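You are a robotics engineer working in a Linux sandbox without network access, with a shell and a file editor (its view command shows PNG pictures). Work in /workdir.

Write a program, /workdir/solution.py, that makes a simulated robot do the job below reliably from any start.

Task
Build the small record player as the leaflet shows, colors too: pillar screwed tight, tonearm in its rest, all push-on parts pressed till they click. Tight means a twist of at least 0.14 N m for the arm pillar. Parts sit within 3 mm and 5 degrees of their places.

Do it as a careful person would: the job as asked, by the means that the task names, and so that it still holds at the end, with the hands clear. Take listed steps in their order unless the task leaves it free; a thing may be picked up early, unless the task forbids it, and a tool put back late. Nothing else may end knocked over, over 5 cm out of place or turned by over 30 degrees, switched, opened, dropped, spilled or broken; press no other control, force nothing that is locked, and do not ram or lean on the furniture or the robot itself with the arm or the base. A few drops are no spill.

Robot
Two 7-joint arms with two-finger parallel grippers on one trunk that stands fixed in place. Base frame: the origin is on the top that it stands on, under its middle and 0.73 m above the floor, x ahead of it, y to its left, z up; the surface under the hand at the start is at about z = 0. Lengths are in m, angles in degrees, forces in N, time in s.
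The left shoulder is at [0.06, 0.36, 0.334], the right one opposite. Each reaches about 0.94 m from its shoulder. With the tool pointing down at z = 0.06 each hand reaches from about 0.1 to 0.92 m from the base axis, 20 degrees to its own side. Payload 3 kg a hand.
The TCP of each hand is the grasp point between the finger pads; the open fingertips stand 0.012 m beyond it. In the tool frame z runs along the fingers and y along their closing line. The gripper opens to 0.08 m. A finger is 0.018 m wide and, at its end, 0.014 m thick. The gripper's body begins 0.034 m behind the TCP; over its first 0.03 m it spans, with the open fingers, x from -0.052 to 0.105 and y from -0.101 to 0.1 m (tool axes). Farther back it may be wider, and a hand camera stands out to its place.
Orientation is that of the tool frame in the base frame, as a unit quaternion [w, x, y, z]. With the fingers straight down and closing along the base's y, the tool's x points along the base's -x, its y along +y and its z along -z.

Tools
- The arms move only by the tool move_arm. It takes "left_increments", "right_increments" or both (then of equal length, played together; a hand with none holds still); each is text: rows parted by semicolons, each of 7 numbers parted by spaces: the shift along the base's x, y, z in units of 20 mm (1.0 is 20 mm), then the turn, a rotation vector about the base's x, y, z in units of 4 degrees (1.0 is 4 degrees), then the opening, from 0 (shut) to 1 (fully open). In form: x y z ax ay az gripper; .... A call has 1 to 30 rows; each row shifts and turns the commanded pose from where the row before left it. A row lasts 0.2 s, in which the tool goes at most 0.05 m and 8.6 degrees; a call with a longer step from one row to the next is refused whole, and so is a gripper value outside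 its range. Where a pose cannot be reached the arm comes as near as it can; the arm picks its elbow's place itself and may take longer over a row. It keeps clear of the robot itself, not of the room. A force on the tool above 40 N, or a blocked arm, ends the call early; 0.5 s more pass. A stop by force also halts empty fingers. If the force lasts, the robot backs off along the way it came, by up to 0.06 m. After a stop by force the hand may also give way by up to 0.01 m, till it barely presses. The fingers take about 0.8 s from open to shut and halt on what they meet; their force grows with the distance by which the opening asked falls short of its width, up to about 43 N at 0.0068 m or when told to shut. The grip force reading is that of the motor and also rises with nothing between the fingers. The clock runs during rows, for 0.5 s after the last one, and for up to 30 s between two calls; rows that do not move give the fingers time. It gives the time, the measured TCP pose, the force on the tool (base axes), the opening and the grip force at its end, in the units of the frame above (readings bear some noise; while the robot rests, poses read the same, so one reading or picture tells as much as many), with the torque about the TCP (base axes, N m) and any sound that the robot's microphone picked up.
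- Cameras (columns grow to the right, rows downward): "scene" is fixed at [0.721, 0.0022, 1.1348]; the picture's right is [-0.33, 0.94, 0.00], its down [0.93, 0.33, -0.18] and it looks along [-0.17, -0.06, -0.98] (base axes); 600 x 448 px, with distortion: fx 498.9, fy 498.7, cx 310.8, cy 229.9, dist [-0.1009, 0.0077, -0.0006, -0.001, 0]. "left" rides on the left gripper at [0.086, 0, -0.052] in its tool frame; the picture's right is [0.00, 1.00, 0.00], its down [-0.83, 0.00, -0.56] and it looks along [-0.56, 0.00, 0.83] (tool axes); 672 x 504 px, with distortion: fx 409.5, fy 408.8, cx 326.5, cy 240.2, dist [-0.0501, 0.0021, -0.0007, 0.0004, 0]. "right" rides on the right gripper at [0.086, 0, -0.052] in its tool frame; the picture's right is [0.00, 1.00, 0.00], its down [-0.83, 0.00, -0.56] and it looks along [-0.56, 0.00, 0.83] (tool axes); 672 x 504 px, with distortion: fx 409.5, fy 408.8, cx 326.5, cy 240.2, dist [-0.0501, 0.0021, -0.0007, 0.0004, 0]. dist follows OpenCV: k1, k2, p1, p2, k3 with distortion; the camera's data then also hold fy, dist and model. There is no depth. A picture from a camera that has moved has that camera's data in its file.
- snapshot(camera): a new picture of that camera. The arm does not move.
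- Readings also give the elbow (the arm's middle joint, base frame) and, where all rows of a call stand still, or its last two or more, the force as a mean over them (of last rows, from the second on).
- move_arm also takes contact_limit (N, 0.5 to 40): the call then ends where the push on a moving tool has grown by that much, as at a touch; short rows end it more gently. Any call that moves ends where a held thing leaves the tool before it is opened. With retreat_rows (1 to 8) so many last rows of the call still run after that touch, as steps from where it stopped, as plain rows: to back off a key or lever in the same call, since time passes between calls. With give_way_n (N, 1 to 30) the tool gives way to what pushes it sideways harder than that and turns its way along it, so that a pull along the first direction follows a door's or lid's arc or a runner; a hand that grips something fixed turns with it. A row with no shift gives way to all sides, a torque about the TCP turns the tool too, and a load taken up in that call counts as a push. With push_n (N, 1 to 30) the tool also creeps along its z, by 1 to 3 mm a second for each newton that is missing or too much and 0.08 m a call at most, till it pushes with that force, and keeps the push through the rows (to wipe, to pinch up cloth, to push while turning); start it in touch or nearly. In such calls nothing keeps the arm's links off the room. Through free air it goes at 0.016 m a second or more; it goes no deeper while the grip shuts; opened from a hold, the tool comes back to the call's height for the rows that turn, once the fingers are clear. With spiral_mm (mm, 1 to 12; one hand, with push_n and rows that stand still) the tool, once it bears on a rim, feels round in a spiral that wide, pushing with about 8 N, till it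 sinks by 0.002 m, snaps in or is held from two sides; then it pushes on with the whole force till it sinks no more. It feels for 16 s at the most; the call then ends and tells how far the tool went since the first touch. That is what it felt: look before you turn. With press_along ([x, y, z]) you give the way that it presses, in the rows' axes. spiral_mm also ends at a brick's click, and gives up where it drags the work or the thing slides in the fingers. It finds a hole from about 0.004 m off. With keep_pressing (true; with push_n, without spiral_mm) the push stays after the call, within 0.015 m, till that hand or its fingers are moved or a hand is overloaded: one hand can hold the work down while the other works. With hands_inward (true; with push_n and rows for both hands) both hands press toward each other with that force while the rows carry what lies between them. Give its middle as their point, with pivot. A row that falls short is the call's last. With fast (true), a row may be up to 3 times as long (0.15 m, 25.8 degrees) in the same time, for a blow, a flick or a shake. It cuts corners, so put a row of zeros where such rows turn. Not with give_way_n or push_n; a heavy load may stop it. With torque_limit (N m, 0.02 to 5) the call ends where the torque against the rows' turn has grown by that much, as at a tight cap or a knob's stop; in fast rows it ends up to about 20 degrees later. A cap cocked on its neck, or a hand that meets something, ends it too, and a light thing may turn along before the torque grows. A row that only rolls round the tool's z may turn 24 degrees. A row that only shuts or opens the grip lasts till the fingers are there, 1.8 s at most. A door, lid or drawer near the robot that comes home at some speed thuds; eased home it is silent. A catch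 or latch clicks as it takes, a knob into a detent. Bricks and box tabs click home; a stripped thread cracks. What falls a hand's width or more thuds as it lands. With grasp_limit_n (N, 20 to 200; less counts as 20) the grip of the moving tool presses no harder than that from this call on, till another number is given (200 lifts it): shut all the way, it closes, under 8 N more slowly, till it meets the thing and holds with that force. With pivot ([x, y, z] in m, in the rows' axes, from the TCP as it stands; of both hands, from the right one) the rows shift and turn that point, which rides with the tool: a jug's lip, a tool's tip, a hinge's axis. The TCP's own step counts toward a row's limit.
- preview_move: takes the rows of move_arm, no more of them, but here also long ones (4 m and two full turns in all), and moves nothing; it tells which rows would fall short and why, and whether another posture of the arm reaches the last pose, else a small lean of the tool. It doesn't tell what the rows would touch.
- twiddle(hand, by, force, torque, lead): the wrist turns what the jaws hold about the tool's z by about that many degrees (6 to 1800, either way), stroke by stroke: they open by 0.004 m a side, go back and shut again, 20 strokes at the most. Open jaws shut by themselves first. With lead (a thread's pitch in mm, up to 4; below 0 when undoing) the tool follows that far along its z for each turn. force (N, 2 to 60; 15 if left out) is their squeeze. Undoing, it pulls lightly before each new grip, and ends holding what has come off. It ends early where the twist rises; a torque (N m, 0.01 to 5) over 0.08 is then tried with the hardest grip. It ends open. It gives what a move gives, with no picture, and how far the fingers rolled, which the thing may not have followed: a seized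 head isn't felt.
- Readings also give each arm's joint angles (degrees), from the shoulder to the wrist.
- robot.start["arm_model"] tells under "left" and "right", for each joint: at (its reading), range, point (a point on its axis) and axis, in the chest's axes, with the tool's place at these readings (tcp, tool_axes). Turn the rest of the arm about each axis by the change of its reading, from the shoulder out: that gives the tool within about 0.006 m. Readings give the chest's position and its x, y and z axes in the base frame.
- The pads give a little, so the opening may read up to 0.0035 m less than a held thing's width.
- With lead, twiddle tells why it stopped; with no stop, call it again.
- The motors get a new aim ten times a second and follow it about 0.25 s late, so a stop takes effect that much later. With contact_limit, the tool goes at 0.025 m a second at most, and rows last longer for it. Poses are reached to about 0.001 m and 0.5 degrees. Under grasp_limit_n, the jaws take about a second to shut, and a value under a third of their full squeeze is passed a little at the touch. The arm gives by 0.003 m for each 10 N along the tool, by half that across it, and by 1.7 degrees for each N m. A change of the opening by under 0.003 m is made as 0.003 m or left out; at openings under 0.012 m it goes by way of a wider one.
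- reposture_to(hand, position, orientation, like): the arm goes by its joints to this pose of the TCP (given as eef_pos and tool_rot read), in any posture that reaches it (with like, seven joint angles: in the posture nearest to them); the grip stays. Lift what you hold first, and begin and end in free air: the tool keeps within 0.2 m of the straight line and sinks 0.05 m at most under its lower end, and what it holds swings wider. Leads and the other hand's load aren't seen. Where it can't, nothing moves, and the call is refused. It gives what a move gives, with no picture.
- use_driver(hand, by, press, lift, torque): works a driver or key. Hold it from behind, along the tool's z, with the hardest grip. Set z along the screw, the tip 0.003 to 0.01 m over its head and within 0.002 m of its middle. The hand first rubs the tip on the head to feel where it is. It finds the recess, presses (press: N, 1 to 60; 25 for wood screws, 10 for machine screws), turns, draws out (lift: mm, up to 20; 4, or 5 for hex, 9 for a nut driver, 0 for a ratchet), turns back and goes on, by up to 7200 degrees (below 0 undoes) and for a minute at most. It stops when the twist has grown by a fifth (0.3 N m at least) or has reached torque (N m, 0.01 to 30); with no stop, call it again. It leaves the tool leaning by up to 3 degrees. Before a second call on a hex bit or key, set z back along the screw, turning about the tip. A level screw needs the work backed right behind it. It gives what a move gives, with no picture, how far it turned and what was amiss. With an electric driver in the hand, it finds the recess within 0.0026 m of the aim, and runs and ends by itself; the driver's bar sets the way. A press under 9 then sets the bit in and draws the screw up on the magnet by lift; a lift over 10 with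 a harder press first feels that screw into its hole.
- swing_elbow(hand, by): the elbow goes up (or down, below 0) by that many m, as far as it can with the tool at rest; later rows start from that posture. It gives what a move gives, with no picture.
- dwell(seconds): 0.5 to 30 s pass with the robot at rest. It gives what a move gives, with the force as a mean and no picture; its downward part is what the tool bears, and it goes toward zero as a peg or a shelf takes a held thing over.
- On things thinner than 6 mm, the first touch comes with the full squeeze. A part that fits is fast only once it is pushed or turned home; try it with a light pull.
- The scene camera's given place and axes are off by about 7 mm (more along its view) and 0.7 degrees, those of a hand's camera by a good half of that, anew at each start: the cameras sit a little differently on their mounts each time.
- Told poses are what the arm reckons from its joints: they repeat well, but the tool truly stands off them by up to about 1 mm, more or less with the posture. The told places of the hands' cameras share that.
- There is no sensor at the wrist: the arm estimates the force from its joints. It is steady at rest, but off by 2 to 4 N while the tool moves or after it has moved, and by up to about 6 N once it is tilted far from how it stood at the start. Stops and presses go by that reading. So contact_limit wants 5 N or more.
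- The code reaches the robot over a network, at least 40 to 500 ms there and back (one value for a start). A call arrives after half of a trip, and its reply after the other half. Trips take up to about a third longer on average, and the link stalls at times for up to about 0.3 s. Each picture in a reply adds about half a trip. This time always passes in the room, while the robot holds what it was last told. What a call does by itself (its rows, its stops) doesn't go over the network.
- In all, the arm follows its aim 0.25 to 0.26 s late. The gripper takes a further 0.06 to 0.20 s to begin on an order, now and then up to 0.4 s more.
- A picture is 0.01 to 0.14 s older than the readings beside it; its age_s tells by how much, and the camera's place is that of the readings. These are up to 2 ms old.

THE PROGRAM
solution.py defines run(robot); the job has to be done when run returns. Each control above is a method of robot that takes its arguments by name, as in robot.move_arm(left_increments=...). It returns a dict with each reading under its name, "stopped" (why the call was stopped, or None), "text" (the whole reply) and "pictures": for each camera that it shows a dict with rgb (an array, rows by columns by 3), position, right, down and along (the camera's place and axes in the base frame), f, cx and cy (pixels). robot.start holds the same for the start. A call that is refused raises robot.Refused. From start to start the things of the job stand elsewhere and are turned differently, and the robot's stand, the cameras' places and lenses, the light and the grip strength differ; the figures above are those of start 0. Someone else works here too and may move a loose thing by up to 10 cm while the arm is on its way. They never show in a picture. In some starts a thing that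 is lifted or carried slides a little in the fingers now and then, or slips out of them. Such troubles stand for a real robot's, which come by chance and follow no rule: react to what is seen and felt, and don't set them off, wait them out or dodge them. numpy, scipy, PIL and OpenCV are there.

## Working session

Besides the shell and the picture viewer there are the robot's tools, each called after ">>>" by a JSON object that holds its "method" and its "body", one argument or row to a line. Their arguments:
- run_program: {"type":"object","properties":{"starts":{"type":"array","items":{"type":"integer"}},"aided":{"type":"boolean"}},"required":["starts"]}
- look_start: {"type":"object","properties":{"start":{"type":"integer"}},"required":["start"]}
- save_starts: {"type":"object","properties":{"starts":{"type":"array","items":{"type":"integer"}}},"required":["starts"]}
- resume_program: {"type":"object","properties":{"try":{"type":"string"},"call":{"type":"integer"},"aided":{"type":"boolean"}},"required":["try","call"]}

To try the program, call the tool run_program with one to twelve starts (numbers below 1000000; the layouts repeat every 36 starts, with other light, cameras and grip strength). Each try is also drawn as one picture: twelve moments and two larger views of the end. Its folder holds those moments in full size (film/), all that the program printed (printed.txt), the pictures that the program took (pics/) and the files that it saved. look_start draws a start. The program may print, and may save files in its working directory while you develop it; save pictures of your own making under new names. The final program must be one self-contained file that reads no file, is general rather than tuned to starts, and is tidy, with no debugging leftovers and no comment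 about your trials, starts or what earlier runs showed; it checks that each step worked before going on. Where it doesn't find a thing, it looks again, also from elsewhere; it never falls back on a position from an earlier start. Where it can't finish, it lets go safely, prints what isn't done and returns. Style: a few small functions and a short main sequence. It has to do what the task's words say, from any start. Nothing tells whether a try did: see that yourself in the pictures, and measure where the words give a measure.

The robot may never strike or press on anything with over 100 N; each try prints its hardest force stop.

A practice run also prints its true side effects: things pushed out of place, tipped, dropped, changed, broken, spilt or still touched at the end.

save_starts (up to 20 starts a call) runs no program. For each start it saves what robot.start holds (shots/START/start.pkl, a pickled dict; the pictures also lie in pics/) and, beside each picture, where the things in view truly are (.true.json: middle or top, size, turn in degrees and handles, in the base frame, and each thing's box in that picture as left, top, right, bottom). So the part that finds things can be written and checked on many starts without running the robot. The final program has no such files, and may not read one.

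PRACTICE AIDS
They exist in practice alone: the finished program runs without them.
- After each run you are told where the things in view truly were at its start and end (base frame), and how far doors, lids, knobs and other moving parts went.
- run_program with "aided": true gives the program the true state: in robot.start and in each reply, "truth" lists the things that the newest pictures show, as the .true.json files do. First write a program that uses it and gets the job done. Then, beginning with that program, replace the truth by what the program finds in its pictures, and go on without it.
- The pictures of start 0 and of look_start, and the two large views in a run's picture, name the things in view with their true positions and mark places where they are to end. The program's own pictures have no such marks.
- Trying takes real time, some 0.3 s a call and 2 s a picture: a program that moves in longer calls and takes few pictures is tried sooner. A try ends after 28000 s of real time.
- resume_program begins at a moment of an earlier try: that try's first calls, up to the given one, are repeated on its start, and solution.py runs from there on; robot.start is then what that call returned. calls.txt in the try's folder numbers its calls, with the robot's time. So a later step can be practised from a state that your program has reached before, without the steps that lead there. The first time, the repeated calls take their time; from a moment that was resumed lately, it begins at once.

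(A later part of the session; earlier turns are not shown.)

```bash
cd /workdir; cp -r src src_ctx12; cat src/b_kit.py src/h_plan.py src/i_skills.py
```

```text
# ---------------------------------------------------------------- the kit and the gripper

def pin(radius, low, high, at=np.eye(4)):
    return lathe("steel", (radius, low), (radius, high - 1), (radius - 0.8, high), at=at)


def tine(side):
    return "black", np.array([(x, side * y, z) for x in (-4.8, 4.8) for y, z in ((4.6, 46), (9.5, 46), (9.5, 56), (7.6, 56), (4.6, 52))])


class Part:
    """A part of the kit.  Its frame has z along its axis, up when built in, and its origin at its foot.

    The first solid is the one to search for.  The waist (width, from, to) is where the fingers hold it to build it in,
    and the girths are where they may take it from the side, round its axis or that of a further frame.
    The lies are the tilts in which it can rest, and the flanks its turns about its axis when it rests on its side."""

    def __init__(self, name, seat, waist, *solids, bores=(0, 0), lies=(0, 90, 180), pressed=False, girths=None, flanks=(0,)):
        self.name, self.seat, self.bores, self.lies, self.pressed = name, seat, bores, lies, pressed
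        self.waist, self.girths, self.flanks = waist, girths or [waist], flanks
        self.top = max(float(corners[:, 2].max()) for _, corners in solids if norm(corners[:, :2].mean(0)) < 1)
        mouths = [spot("", radius, height) for radius, height in zip(bores, (0, self.top)) if radius]
        self.shape = Shape(*solids, *mouths, spacing=np.clip(max(np.ptp(c, axis=0).max() for _, c in solids) / 16, 1.5, 4))
        self.round = all(norm(corners[:, :2].mean(0)) < 1 for _, corners in solids)
        self.pose, self.fit, self.clicked, self.built, self.sought = None, 0, False, False, []

    @property
    def centre(self):
        return apply(self.pose, self.shape.centres[0])


SPINDLE, MOTOR, IDLER, STUD = shift(0, -72), shift(-54, -100.6), shift(-61.55, -72.1), shift(-55, 56)
SOCKET, WELL, SPEED, VOLUME = shift(20, 56), shift(-40, 125), shift(55, 97), shift(55, 143)
PLINTH = Shape(box("teal", (-100, 100), (-170, 170), (-12, 0)), box(None, (-99, 99), (-169, 169), (-36, -12)),
               spot("", 5.25, 0, SOCKET), spot("", 18.5, 0, WELL), pin(3.9, 0, 62, SPINDLE), pin(2.45, 0, 14, MOTOR),
               pin(2.95, 0, 16, IDLER), pin(3.95, 0, 12, STUD), pin(2.95, 0, 13, SPEED), pin(2.95, 0, 13, VOLUME), spacing=3)
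BOARD = Shape(box("board", (-170, 199), (-400, 400), (-45, -36)), spacing=10)
JIG = Shape(box("wood", (-20, 20), (-20, 20), (-14, 0)), spot("", 5.7, 0))
LEAFLET = Shape(box("white", (-4, 0), (-210.5, 210.5), (0, 298), shift(z=5) @ spin(y=-29.2)), spacing=10)

KIT = [
    Part("bearing bush", SPINDLE, (22, 0, 22), rod("white", 11, 0, 22), bores=(4.1, 4.1), lies=(0, 90)),
    Part("motor pulley", MOTOR, (14, 0, 18), rod("brass", 7, 0, 18), bores=(3, 0), pressed=True),
    Part("idler wheel", IDLER, (42, 1, 8.5), rod("red", 21.1, 1, 8.3), rod("steel", 15.8, 0, 9), bores=(3.1, 3.1), lies=(0,)),
    Part("idler cap", IDLER @ shift(z=9), (16, 0, 10), rod("yellow", 8, 0, 10), bores=(3.3, 0), pressed=True),
    Part("platter", SPINDLE @ shift(z=4), (38.5, 23, 43), rod("black", 85, 21, 22.5), rod("", 87.6, 0, 21.5),
         lathe("", (18.6, 22), (18.6, 42.5), (17.2, 44.2)), spot("steel", 17, 44.2), bores=(0, 4.1), lies=(0,)),
    Part("record weight", SPINDLE @ shift(z=48), (46, 0, 18), rod("brass", 23, 0, 18), bores=(4.1, 4.1), lies=(0, 90)),
    Part("arm rest", SOCKET @ shift(z=-12), (19, 38, 56), rod("black", 7.9, 12, 46), lathe("black", (4, 0), (4.9, 1), (4.9, 12)),
         tine(1), tine(-1), lies=(0, 90), pressed=True, girths=[(16, 14, 45), (9.8, 1, 12)]),
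    Part("arm pillar", STUD, (26, 0, 30), rod("black", 12.9, 0, 30), pin(2.45, 30, 55.3), bores=(4.6, 0), lies=(0, 90),
         pressed=True, girths=[(26, 0, 30), (4.9, 31, 55)]),
    Part("tonearm", STUD @ shift(z=30), (20, 0, 16), box("red", (100.5, 127.5), (-7.2, 7.2), (1, 13.2)), rod("steel", 10, 0, 16),
         rod("steel", 3.6, 9, 101, shift(z=9) @ spin(y=90)), box("steel", (-41, -7), (-7, 7), (0.5, 6.2)), pin(2.9, 6, 21, shift(-32)),
         bores=(2.7, 2.7), lies=(0, 90), flanks=(90, -90), girths=[(20, 0, 16), (5.8, 6, 21, shift(-32) @ spin(z=90))]),
    Part("counterweight", STUD @ shift(-32, 0, 36), (18.5, 0, 13), rod("steel", 9.2, 0, 13), bores=(3.3, 3.3), lies=(0, 90)),
    Part("pivot cap", STUD @ shift(z=46), (16, 0, 13), rod("blue", 7.9, 0, 13), bores=(3, 0), pressed=True),
    Part("speaker", WELL @ shift(z=-14), (50, 14, 26), rod("chrome", 25, 14, 25.5), rod("chrome", 17.8, 0, 14), spot("black", 22.9, 25.5),
         lies=(0, 62, 90, 180), girths=[(50, 14, 26), (35.6, 0, 14)]),
    Part("orange knob", VOLUME, (24, 0, 20), rod("orange", 11.7, 0, 20), bores=(3.3, 0), pressed=True),
    Part("white knob", SPEED, (24, 0, 20), rod("white", 11.7, 0, 20), bores=(3.3, 0), pressed=True),
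    Part("grille", WELL, (58, 0, 18), rod("cream", 29, 0, 18), spot("", 22.85, 18), spot("", 3.15, 18), spot("", 25.5, 0), pressed=True),
]

MOUNT = frame((86.4, 0, -52)) @ spin(y=-34.2) @ spin(z=90)
FINGER = Shape(box("", (-9.4, 9.4), (0, 14), (-6, 9.5)), box("", (-7, 7), (0, 14), (9.5, 12)),
               ("", np.array([(x, y, z) for x in (-10, 10) for y, z in ((8, -6), (14, -6), (18, -34), (27, -34))], float)), spacing=3)
HAND = Shape(("", np.array([(x * wide, y, z) for x in (-1, 1) for y in (-102, 102) for wide, z in ((21, -34), (28, -100))], float)),
             box("", (-53, -20), (-19, 19), (-90, -47)), box("", (20, 85), (-14, 14), (-90, -60)),
             box("", (-15, 15), (-15, 15), (-32, -2), MOUNT), rod("", 48, -170, -103), box("", (-25, 25), (0, 95), (-150, -108)))


def fingers(tool, opening):
    return [(FINGER, tool @ spin(z=side) @ shift(y=opening / 2)) for side in (0, 180)]


# ---------------------------------------------------------------- choosing a grasp

Grasp = collections.namedtuple("Grasp", "tool width worth")
Plan = collections.namedtuple("Plan", "arm grasp opening goal host")
TIPS = [(7, 0, 12), (-7, 0, 12), (9.4, 0, 9.5), (-9.4, 0, 9.5)]


def hold_length(tool, low, high):
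    """How much of the part's axis, between two heights, lies between the pads of a tool given in the part's frame."""
    x, _, z = apply(inv(tool), np.arange(low + 0.25, high, 0.5)[:, None] * UP).T
    return 0.5 * ((np.abs(x) < 8.5) & (z > -6) & (z < 11)).sum()


def leeway(part, tool, width):
    """By how much more than that width the fingers can open before the rest of the part is in their way."""
    x, y, z = apply(inv(tool), part.shape.corners).T
    beside = np.abs(y[(np.abs(x) < 11.5) & (z < 13) & (np.abs(y) > width / 2 + 0.6)])
    return 2 * (beside.min(initial=np.inf) - 15) - width


def fits_hand(part, tool, width):
    """Whether the part keeps off the palm, and nothing wider than that meets the fingers."""
    return apply(inv(tool), part.shape.corners)[:, 2].min() > -31 and leeway(part, tool, width) > 7


def ease(terrain, tool, width):
    """What the room round the open hand and its lean are worth."""
    room = terrain.hand_room(tool, width + 7) if tool[2, 2] < -0.15 else -2
    return 2 * np.log2(1 + room) - max(0, 125 - tilt_of(tool)) / 6 if room >= 0 else -np.inf


def opening_for(terrain, tool, width, most):
    """How far the fingers open round a thing that wide: as the room allows, by at most so much more than its width."""
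    return min(width + 7 + max(0, terrain.finger_room(tool, width + 7)), width + most, 80)


def top_grasps(part):
    """Grasps along the part's axis, as it is built in with; the fingertips stay well above what it is pressed onto."""
    width, low, high = part.waist
    lowest = low + (min(4.9, (high - low) * 0.35) if part.pressed else 1.9)
    tools = [shift(aside, 0, tip + 12) @ DOWN for tip in np.arange(lowest, high - 4.5, 1.5)
             for aside in ((0,) if part.top > 50 or not part.round else (0, -3.5, 3.5))]
    return [Grasp(spin(z=yaw) @ tool, width, hold_length(tool, low, high) / 2 - abs(tool[0, 3]) * 1.5)
            for tool in tools if fits_hand(part, tool, width) for yaw in range(0, 360, 15 if part.round else 180)]


def side_grasps(part, terrain, tilt, width, low, high, at=np.eye(4)):
    """For each way the fingers can come at a girth, the best grasp with which the part can be set down at that tilt."""
    rise, grasps = (part.pose @ at)[2, :3], []
    level = np.degrees(np.arctan2(rise[1], rise[0]))
    yaws = range(0, 360, 15) if abs(rise[2]) > 0.7 else [side + roll for side in (0, 180) for roll in (-26, -17, -8, 0, 8, 17, 26)]
    for slant in (slant for slant in range(-180, 180, 6) if abs(abs(slant) - tilt) < 80):
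        turn = spin(y=-tilt if slant > 0 else tilt)
        ground = apply(turn @ inv(at), part.shape.corners)[:, 2].min() if tilt else low
        tools = [shift(aside, 0, height) @ DOWN @ spin(y=slant) @ shift(z=-3)
                 for aside in range(-8, 9, 2) for height in np.linspace(low - 5, high + 6, 20)]
        held = [(min(hold_length(tool, low, high), 14) / 2 + 0.05 * (tool[2, 3] - abs(tool[0, 3])) - 4 * (width < 10), tool) for tool in tools
                if apply(turn @ tool, TIPS)[:, 2].min() > ground + 1.6 and hold_length(tool, low, high) >= min(5, (high - low) * 0.35)
                and fits_hand(part, at @ tool, width)]
        for yaw in yaws if held else ():
            turned = [Grasp(at @ spin(z=level + yaw) @ tool, width, worth) for worth, tool in held[::1 + len(held) // 40]]
            grasps.append(max(turned, key=lambda grasp: grasp.worth + ease(terrain, part.pose @ grasp.tool, width)))
    return [grasp for grasp in grasps if part.round or fits_hand(part, grasp.tool, width)]


def pinches(part):
    """Grasps from above, across a solid of the part from any side, in which it neither turns nor squeezes out."""
    def between(tool, beyond=0):
        x, y, z = apply(inv(tool), part.shape.points).T
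        return np.r_[0, y[(np.abs(x) < 9.4 + beyond) & (z < 11 + beyond)]]

    axis = part.pose[:2, 2 if 45 < tilt_of(part.pose) < 135 else 0]
    centres = apply(part.pose, [corners.mean(0) for _, corners in part.shape.solids if np.ptp(corners[:, 2]) > 3])
    for centre, yaw, lean, aside, rise in itertools.product(centres, range(0, 360, 15), (-20, 0, 20), (-5, 0, 5), (6, 8.5)):
        tool = inv(part.pose) @ aim(centre, yaw + np.degrees(np.arctan2(axis[1], axis[0])), lean) @ shift(aside, 0, -rise)
        y = between(tool)
        width, tool = np.ptp(y), tool @ shift(y=(y.max() + y.min()) / 2)
        if (len(y) > 20 and width < 66 and fits_hand(part, tool, width) and np.ptp(between(tool, 3.5)) < width + 1
                and min(np.ptp(between(tool @ spin(z=turn))) for turn in (-12, 12)) > width - 0.3):
            yield Grasp(tool, width, 3 - abs(aside) / 3 - width / 7 - rise / 3)


def free_spots(bench, part):
    """Level places, clear of pins, holes and other things, where the part can be set down."""
    edge = part.waist[0] / 2 + 12
    rim = [(x * (100 - edge), y, 0) for x in (-1, 1) for y in range(-135, 136, 45)]
    rim += [(x, y * (170 - edge), 0) for x in (-45, 0, 45) for y in (-1, 1)]
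    spots = [*apply(bench.poses[PLINTH], [spot for spot in rim if norm(spot - WELL[:3, 3]) > 25 + edge]),
             *apply(bench.poses[BOARD], [(x, y, -36) for x in (-70, -20, 30, 80, 130) for y in (-350, -300, -250, 250, 300, 350)])]
    heights = np.maximum(relief(bench.things(part)), bench.clutter)
    return [spot for spot in spots if norm(spot - part.centre) > 30
            and norm(GRID[heights > spot[2] + 2] - spot[:2], axis=1).min() > part.shape.reach + 10]


def seats(bench, part):
    """Goals (pose, host, cost) on the part's seat; a loose part may be let go a little above it."""
    return [(shift(z=drop) @ bench.poses[PLINTH] @ part.seat @ spin(z=yaw), PLINTH, 3 * drop ** 0.5)
            for drop in ((0,) if part.pressed else (0, 3, 6, 9))
            for yaw in range(0, 360, 15 if part.round else 180 if part.name == "arm rest" else 360)]


def beds(bench, part, tilt, spots, terrain, grasp):
    """Goals where the part stands or lies at that tilt; where it lies, best with room for a hand to lean far over its top."""
    if part.name == "arm rest" and tilt == 0:
        return [(bench.poses[JIG] @ shift(z=-12) @ spin(z=yaw), JIG, 0) for yaw in range(0, 360, 10)]
    turn = spin(y=tilt) @ spin(z=-np.degrees(np.arctan2(grasp.tool[1, 2], grasp.tool[0, 2]))) @ shift(*-part.shape.middle)
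    turn = shift(z=-apply(turn, part.shape.corners)[:, 2].min()) @ turn
    return [(shift(*spot) @ spin(z=yaw) @ turn, None,
             sum(12 for lean in (36, 64) if tilt > 45 and terrain.room(apply(aim(spot + UP * 8, yaw, lean), terrain.BODY)) < 8))
            for spot in RANDOM.permutation(spots)[:16] for yaw in range(0, 360, 30)]


def best_plan(bench, part, grasps, goals_of, terrain, whim):
    """The best plan that an arm can carry out, with so much of chance in the choice; or None."""
    known, plans, highest = {}, [], bench.terrain(part)

    def once(tool, what, find):
        key = (tool[:3] * (50, 50, 50, 2)).round().astype(int).tobytes(), what
        known[key] = known[key] if key in known else find()
        return known[key]

    def reached(arm, tool):
        return once(tool, arm, lambda: arm.reaching(tool, highest, 80, 2.5) is not None)

    def best_for(grasp, start):
        arms, ranked = [arm for arm in bench.arms if reached(arm, start)], []
        for goal, host, cost in goals_of(grasp) if arms else ():
            end = goal @ grasp.tool
            value = once(end, grasp.width, lambda: ease(terrain, end, grasp.width) + RANDOM.normal(0, whim)) - cost
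            value -= norm(end[:2, 3] - start[:2, 3]) / 150 + norm(end[:3, :3] - start[:3, :3]) / 3
            ranked += [(value - norm([start[:3, 3], end[:3, 3]] - arm.anchors[0], axis=1).sum() / 150, Plan(arm, grasp, 0, goal, host))
                       for arm in arms if value > -np.inf]
        return next((pair for pair in sorted(ranked, key=first, reverse=True)[:40] if reached(pair[1].arm, pair[1].goal @ grasp.tool)), None)

    takings = [(grasp.worth + ease(terrain, part.pose @ grasp.tool, grasp.width) + RANDOM.normal(0, whim), grasp) for grasp in grasps]
    for taking, grasp in sorted((pair for pair in takings if pair[0] > -np.inf), key=first, reverse=True)[:250]:
        found = best_for(grasp, part.pose @ grasp.tool) if len(plans) < 40 else None
        plans += [(taking + found[0], found[1])] if found else []
    if plans:
        plan = max(plans, key=first)[1]
        tool, width, _ = plan.grasp
        return plan._replace(opening=opening_for(terrain, part.pose @ tool, width, min(15, leeway(part, tool, width))))


def plan_to_move(bench, part, terrain, whim):
    """How to stand the part up or, failing that, to lay it down where it is easier to take.

    A round part may be let go a little short of level; it settles by itself."""
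    spots, now = free_spots(bench, part), round(tilt_of(levelled(part, part.pose)))
    for tilt in (lie + short for lie in part.lies for short in ((0, 13) if part.round else (0,)) if lie + short <= now):
        grasps = [grasp for girth in part.girths for grasp in side_grasps(part, terrain, tilt, *girth)]
        grasps += pinches(part) if tilt == now else []
        plan = best_plan(bench, part, grasps, lambda grasp: beds(bench, part, tilt, spots, terrain, grasp), terrain, whim)
        if plan:
            return plan


def plan_for(bench, part, whim=0, seating=True):
    """How to build the part in or else to move it; if need be, hoping that unknown things are lower than they might be."""
    goals, grasps = seats(bench, part), top_grasps(part) if seating and tilt_of(part.pose) < 40 else []
    for terrain in (bench.terrain(part, share) for share in (1, 0.8, 0.6, 0.4)):
        plan = best_plan(bench, part, grasps, lambda grasp: goals, terrain, whim) or plan_to_move(bench, part, terrain, whim)
        if plan:
            return plan


# ---------------------------------------------------------------- handling a part

def look_around(bench, part, arm):
    """Close pictures of the part from all sides, with the other arm's help if this one does not get there."""
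    place, views = np.r_[apply(part.pose, part.shape.middle)[:2], apply(part.pose, part.shape.corners)[:, 2].max() + 45], []
    for arm in (arm, bench.other(arm)):
        views += bench.use(arm).tour(place, bench.terrain()) if len(views) < 3 else []
    return views


def locate(bench, part, setbacks):
    """Takes the part's pose from close pictures, and searches them all over if it is not where it was."""
    views = look_around(bench, part, bench.arms[int(part.centre[1] < 0)])
    part.fit, part.pose = examine(part, part.centre, views, bench.things(part), bench.floor(part), part.pose)
    if part.fit < max(0.68, (0.72 if part.shape.solids[0][0] == "black" else 0.9) - 0.03 * setbacks):
        part.pose = None
        bench.search([part], views, 0.95, {})
        raise Trouble("the %s is not where it was" % part.name)


def seen_in_hand(part, held, view):
    """The part's pose in the tool's frame, as the hand's camera shows it."""
    pose = refine(part.shape, view.tool @ held, [view], (), (3, 0.1, 3, 0.1, 8, 2), (12, 8, 5, 3, 2, 1.5), axes=view.tool[:3, :3])
    pose = inv(view.tool) @ pose
    return pose @ spin(z=-turn_of(inv(held) @ pose)[2] * part.round)


def slide(part, held, view):
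    """By how many mm the part has moved across the line of sight from that pose in the hand."""
    before, now = (apply(pose, part.shape.corners) - MOUNT[:3, 3] for pose in (held, seen_in_hand(part, held, view)))
    return (norm(unit(now) - unit(before), axis=1) * norm(before, axis=1)).mean()


def pick(bench, part, plan):
    """Grips the part, and returns its pose in the tool's frame."""
    arm, tool = bench.use(plan.arm), part.pose @ plan.grasp.tool
    before = tool @ shift(z=-min(20, 60 * abs(tool[2, 1])))
    arm.grip = plan.opening
    arm.travel(before, bench.terrain(), 35)
    view, things = arm.look(), bench.things(part)
    if view.shows(apply(part.pose, part.shape.corners), things).mean() > 0.5 and merit(part, part.pose, [view], things) < 0.3:
        raise Trouble("the %s has moved" % part.name)
    arm.move(shift(z=8) @ before, before, tool, wait=1, pace=4, contact_limit=9)
    if arm.off(tool) > 4:
        raise Trouble("the hand met something on its way to the %s" % part.name)
    arm.move(grip=0, wait=1)
    if abs(arm.opening + 1 - plan.grasp.width) > 3:
        raise Trouble("the fingers did not get the %s" % part.name)
    miss = inv(arm.tool) @ tool
    return shift(y=-miss[1, 3]) @ miss @ inv(plan.grasp.tool)


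def hover(bench, arm, tool):
    """Carries what the hand holds to a little above the goal and all that is under it."""
    terrain, load = bench.terrain(), apply(tool, arm.load)
    arm.travel(tool, terrain, max(0, (terrain.levels[cells(load)][:, 2] - load[:, 2]).max()) + 12)


def gap(arm, tool):
    return arm.tool[2, 3] - tool[2, 3]


def lower(arm, tool):
    """Comes straight down on the goal until it is there or touches."""
    arm.move(shift(z=gap(arm, tool) + 1) @ tool, wait=1)
    arm.move(tool, pace=2.5, wait=1, contact_limit=7)


def feel_in(arm, tool, play):
    """Lowers the held part to within so much of the goal: if need be once more, a little aside on a tall pin, or in a spiral."""
    lower(arm, tool)
    for x, y, least in ((0, 0, play), (1.2, 0, 45), (-0.6, 1, 45), (-0.6, -1, 45)):
        if gap(arm, tool) > least:
            lower(arm, shift(x, y) @ tool)
    if gap(arm, tool) > play:
        arm.move(wait=10, push_n=10, spiral_mm=4, press_along=[0, 0, -1])


def press(arm, tool, needs_click, forces):
    """Presses with one force after the other, until the tool is down or the part has clicked."""
    for force in forces:
        if not arm.clicks and gap(arm, tool) > (-2 if needs_click else 2):
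            arm.move(shift(z=-gap(arm, tool) - force / 3 - 2) @ arm.tool, pace=0.8, contact_limit=force)


def screw_tight(arm):
    for _ in range(4):
        arm.read(arm.robot.twiddle(hand=arm.name, by=1800, force=15, torque=0.22, lead=2.5))
        if "rose to the torque" in arm.reply["text"]:
            return True
    return False


def insert(arm, part, tool):
    """Feels the held part into its seat, and presses or screws it home."""
    screwed = part.name == "arm pillar"
    feel_in(arm, tool, 11 if screwed else 3.5)
    if not screwed and gap(arm, tool) < 8:
        press(arm, tool, part.pressed, [16])
    if gap(arm, tool) > (11.5 if screwed else 4) and not arm.clicks:
        raise Trouble("the %s did not go onto its seat" % part.name)
    part.clicked = screwed and screw_tight(arm)


def withdraw(arm):
    arm.move(shift(z=35) @ arm.tool, pace=10)


def release(arm, terrain, width):
    """Opens wide, so that nothing can hang on a finger, and rises."""
    arm.move(grip=opening_for(terrain, arm.tool, width, 31), wait=1)
    arm.load = arm.load[:0]
    withdraw(arm)


def deliver(bench, part, plan, held):
    """Takes the held part to the goal of the plan; returns its pose there."""
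    arm, goal = plan.arm, plan.goal
    seen = seen_in_hand(part, held, arm.look())
    hover(bench, arm, goal @ inv(held))
    view = arm.look()
    if arm.opening < plan.grasp.width - 6 or min(slide(part, pose, view) for pose in (seen, held)) > (2.5 if plan.host else 6):
        raise Trouble("the %s slid in the fingers" % part.name)
    if plan.host:
        place = inv(bench.poses[plan.host]) @ goal
        bench.refit(plan.host, [view], [(part.shape, view.tool @ held)])
        goal = bench.poses[plan.host] @ place
    if plan.host is PLINTH:
        insert(arm, part, goal @ inv(held))
    else:
        feel_in(arm, goal @ inv(held), 3.5 if plan.host else np.inf)
    return goal


def carry(bench, part, plan):
    """Moves the part as planned; puts it back if that goes wrong while it is still in the hand."""
    arm, held, pose = plan.arm, pick(bench, part, plan), part.pose
    arm.load, arm.clicks, part.pose, part.clicked = apply(held, part.shape.corners), 0, None, False
    try:
        part.pose = deliver(bench, part, plan, held)
    except Trouble:
        arm.move(wait=3)
        if arm.opening > max(2, plan.grasp.width - 8):
            hover(bench, arm, pose @ inv(held))
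            lower(arm, pose @ inv(held))
            release(arm, bench.terrain(), plan.grasp.width)
            part.pose = pose
        raise
    release(arm, bench.terrain(part), plan.grasp.width)
    part.clicked |= arm.clicks > 0


def seat_error(bench, part, arm):
    """The part's pose from its seat, as close pictures show it."""
    views = look_around(bench, part, arm)
    bench.refit(PLINTH, views, [(part.shape, part.pose)], part)
    things, seat = bench.things(part), bench.poses[PLINTH] @ part.seat
    poses = [refine(part.shape, shift(z=rise) @ seat, views, things, (0.5, 0.5, 2, 1, 1, 3)) for rise in range(0, 16, 3)]
    part.fit, part.pose = max(((merit(part, pose, views, things), pose) for pose in poses), key=first)
    if part.fit < 0.55:
        raise Trouble("the %s is not on its seat" % part.name)
    return inv(seat) @ part.pose


def urge(bench, part, plan):
    """Screws the pillar on further, or presses on the top of any other part with the fingertips."""
    arm, seat, screwed = plan.arm, bench.poses[PLINTH] @ part.seat, part.name == "arm pillar"
    height = plan.grasp.tool[2, 3] if screwed else max(part.top, part.waist[2]) + 12
    tool = shift(*part.pose[:3, 3] + UP * height) @ frame(turn=turn_of(plan.goal @ plan.grasp.tool))
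    arm.grip, arm.clicks = plan.grasp.width + 9 if screwed else 9 if part.name == "arm rest" else 2.5 * part.bores[1], 0
    bench.use(arm).travel(tool, bench.terrain(), 20)
    lower(arm, tool)
    if screwed:
        part.clicked = screw_tight(arm)
    else:
        press(arm, shift(z=seat[2, 3] - part.pose[2, 3]) @ tool, part.pressed, [16, 26, 35])
        part.clicked |= arm.clicks > 0
    withdraw(arm)


def settle(bench, part, plan):
    """Makes sure that the part is home; tells if it is in its place but neither clicked nor turned tight."""
    for urged in range(3):
        error = seat_error(bench, part, plan.arm)
        home = norm(error[:3, 3]) < 2.3 and norm(turn_of(error)[:2 if part.round else 3]) < 4
        fast = part.clicked or not part.pressed
        if (home and fast) or urged == 2:
            break
        urge(bench, part, plan)
    if not home:
        raise Trouble("the %s does not go home" % part.name)
    if not fast:
        print("Not confirmed: the %s is in its place, but neither clicked nor turned tight" % part.name)
    part.built, part.pose = True, bench.poses[PLINTH] @ part.seat


def make_room(bench, part):
    """Moves a loose part that lies next to this one."""
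    others = [other for other in KIT if other is not part and other.pose is not None and not other.built]
    for distance, other in sorted(((norm(other.centre - part.centre) - other.shape.reach, other) for other in others), key=first):
        if distance < 90 and plan_for(bench, other, seating=False):
            locate(bench, other, 0)
            plan = plan_for(bench, other, 1, seating=False)
            return carry(bench, other, plan) if plan else None
    raise Trouble("there is no way to take the %s" % part.name)


def advance(bench, part, setbacks):
    """Takes the next step towards building the part in."""
    locate(bench, part, setbacks)
    plan = plan_for(bench, part, min(setbacks, 2.5))
    if plan is None:
        return make_room(bench, part)
    if not (part.clicked and plan.host is PLINTH and norm((part.pose - plan.goal)[:3, 3]) < 10):
        carry(bench, part, plan)
    if plan.host is PLINTH:
        settle(bench, part, plan)


def let_go(bench):
    """Sets down what a hand still holds, and lifts the hands off the table."""
    for arm in bench.arms:
        if len(arm.load) and arm.opening > 2:
            lower(arm, shift(z=-apply(arm.tool, arm.load)[:, 2].min()) @ arm.tool)
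        if arm.grip == 0:
            release(arm, bench.terrain(), arm.opening)
        elif arm.tool[2, 3] < 100:
            withdraw(arm)


def build(bench, part):
    """Builds one part in, with a new look over the table when it is lost or things keep going wrong."""
    setbacks, unchecked, places = 0, 0, []
    for _ in range(20):
        try:
            if part.pose is None or unchecked > 2:
                unchecked, part.sought, places = 0, part.sought + places[-1:], []
                bench.survey()
            if part.pose is None:
                raise Trouble("the %s is not to be seen" % part.name)
            places.append(part.centre)
            advance(bench, part, setbacks)
        except Trouble as trouble:
            print("Trying again:", trouble)
            setbacks, unchecked = setbacks + 1, unchecked + 1
            let_go(bench)
        if part.built:
            return
    raise Trouble("the %s could not be built in" % part.name)


def run(robot):
    bench = Bench(robot)
    try:
        bench.first_survey()
        for part in KIT:
            build(bench, part)
        for arm in bench.arms:
            bench.park(arm)
    except (Trouble, robot.Refused) as trouble:
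        let_go(bench)
        print("Stopped:", trouble)
        print("Not done:", ", ".join(part.name for part in KIT if not part.built) or "moving the hands aside")
```

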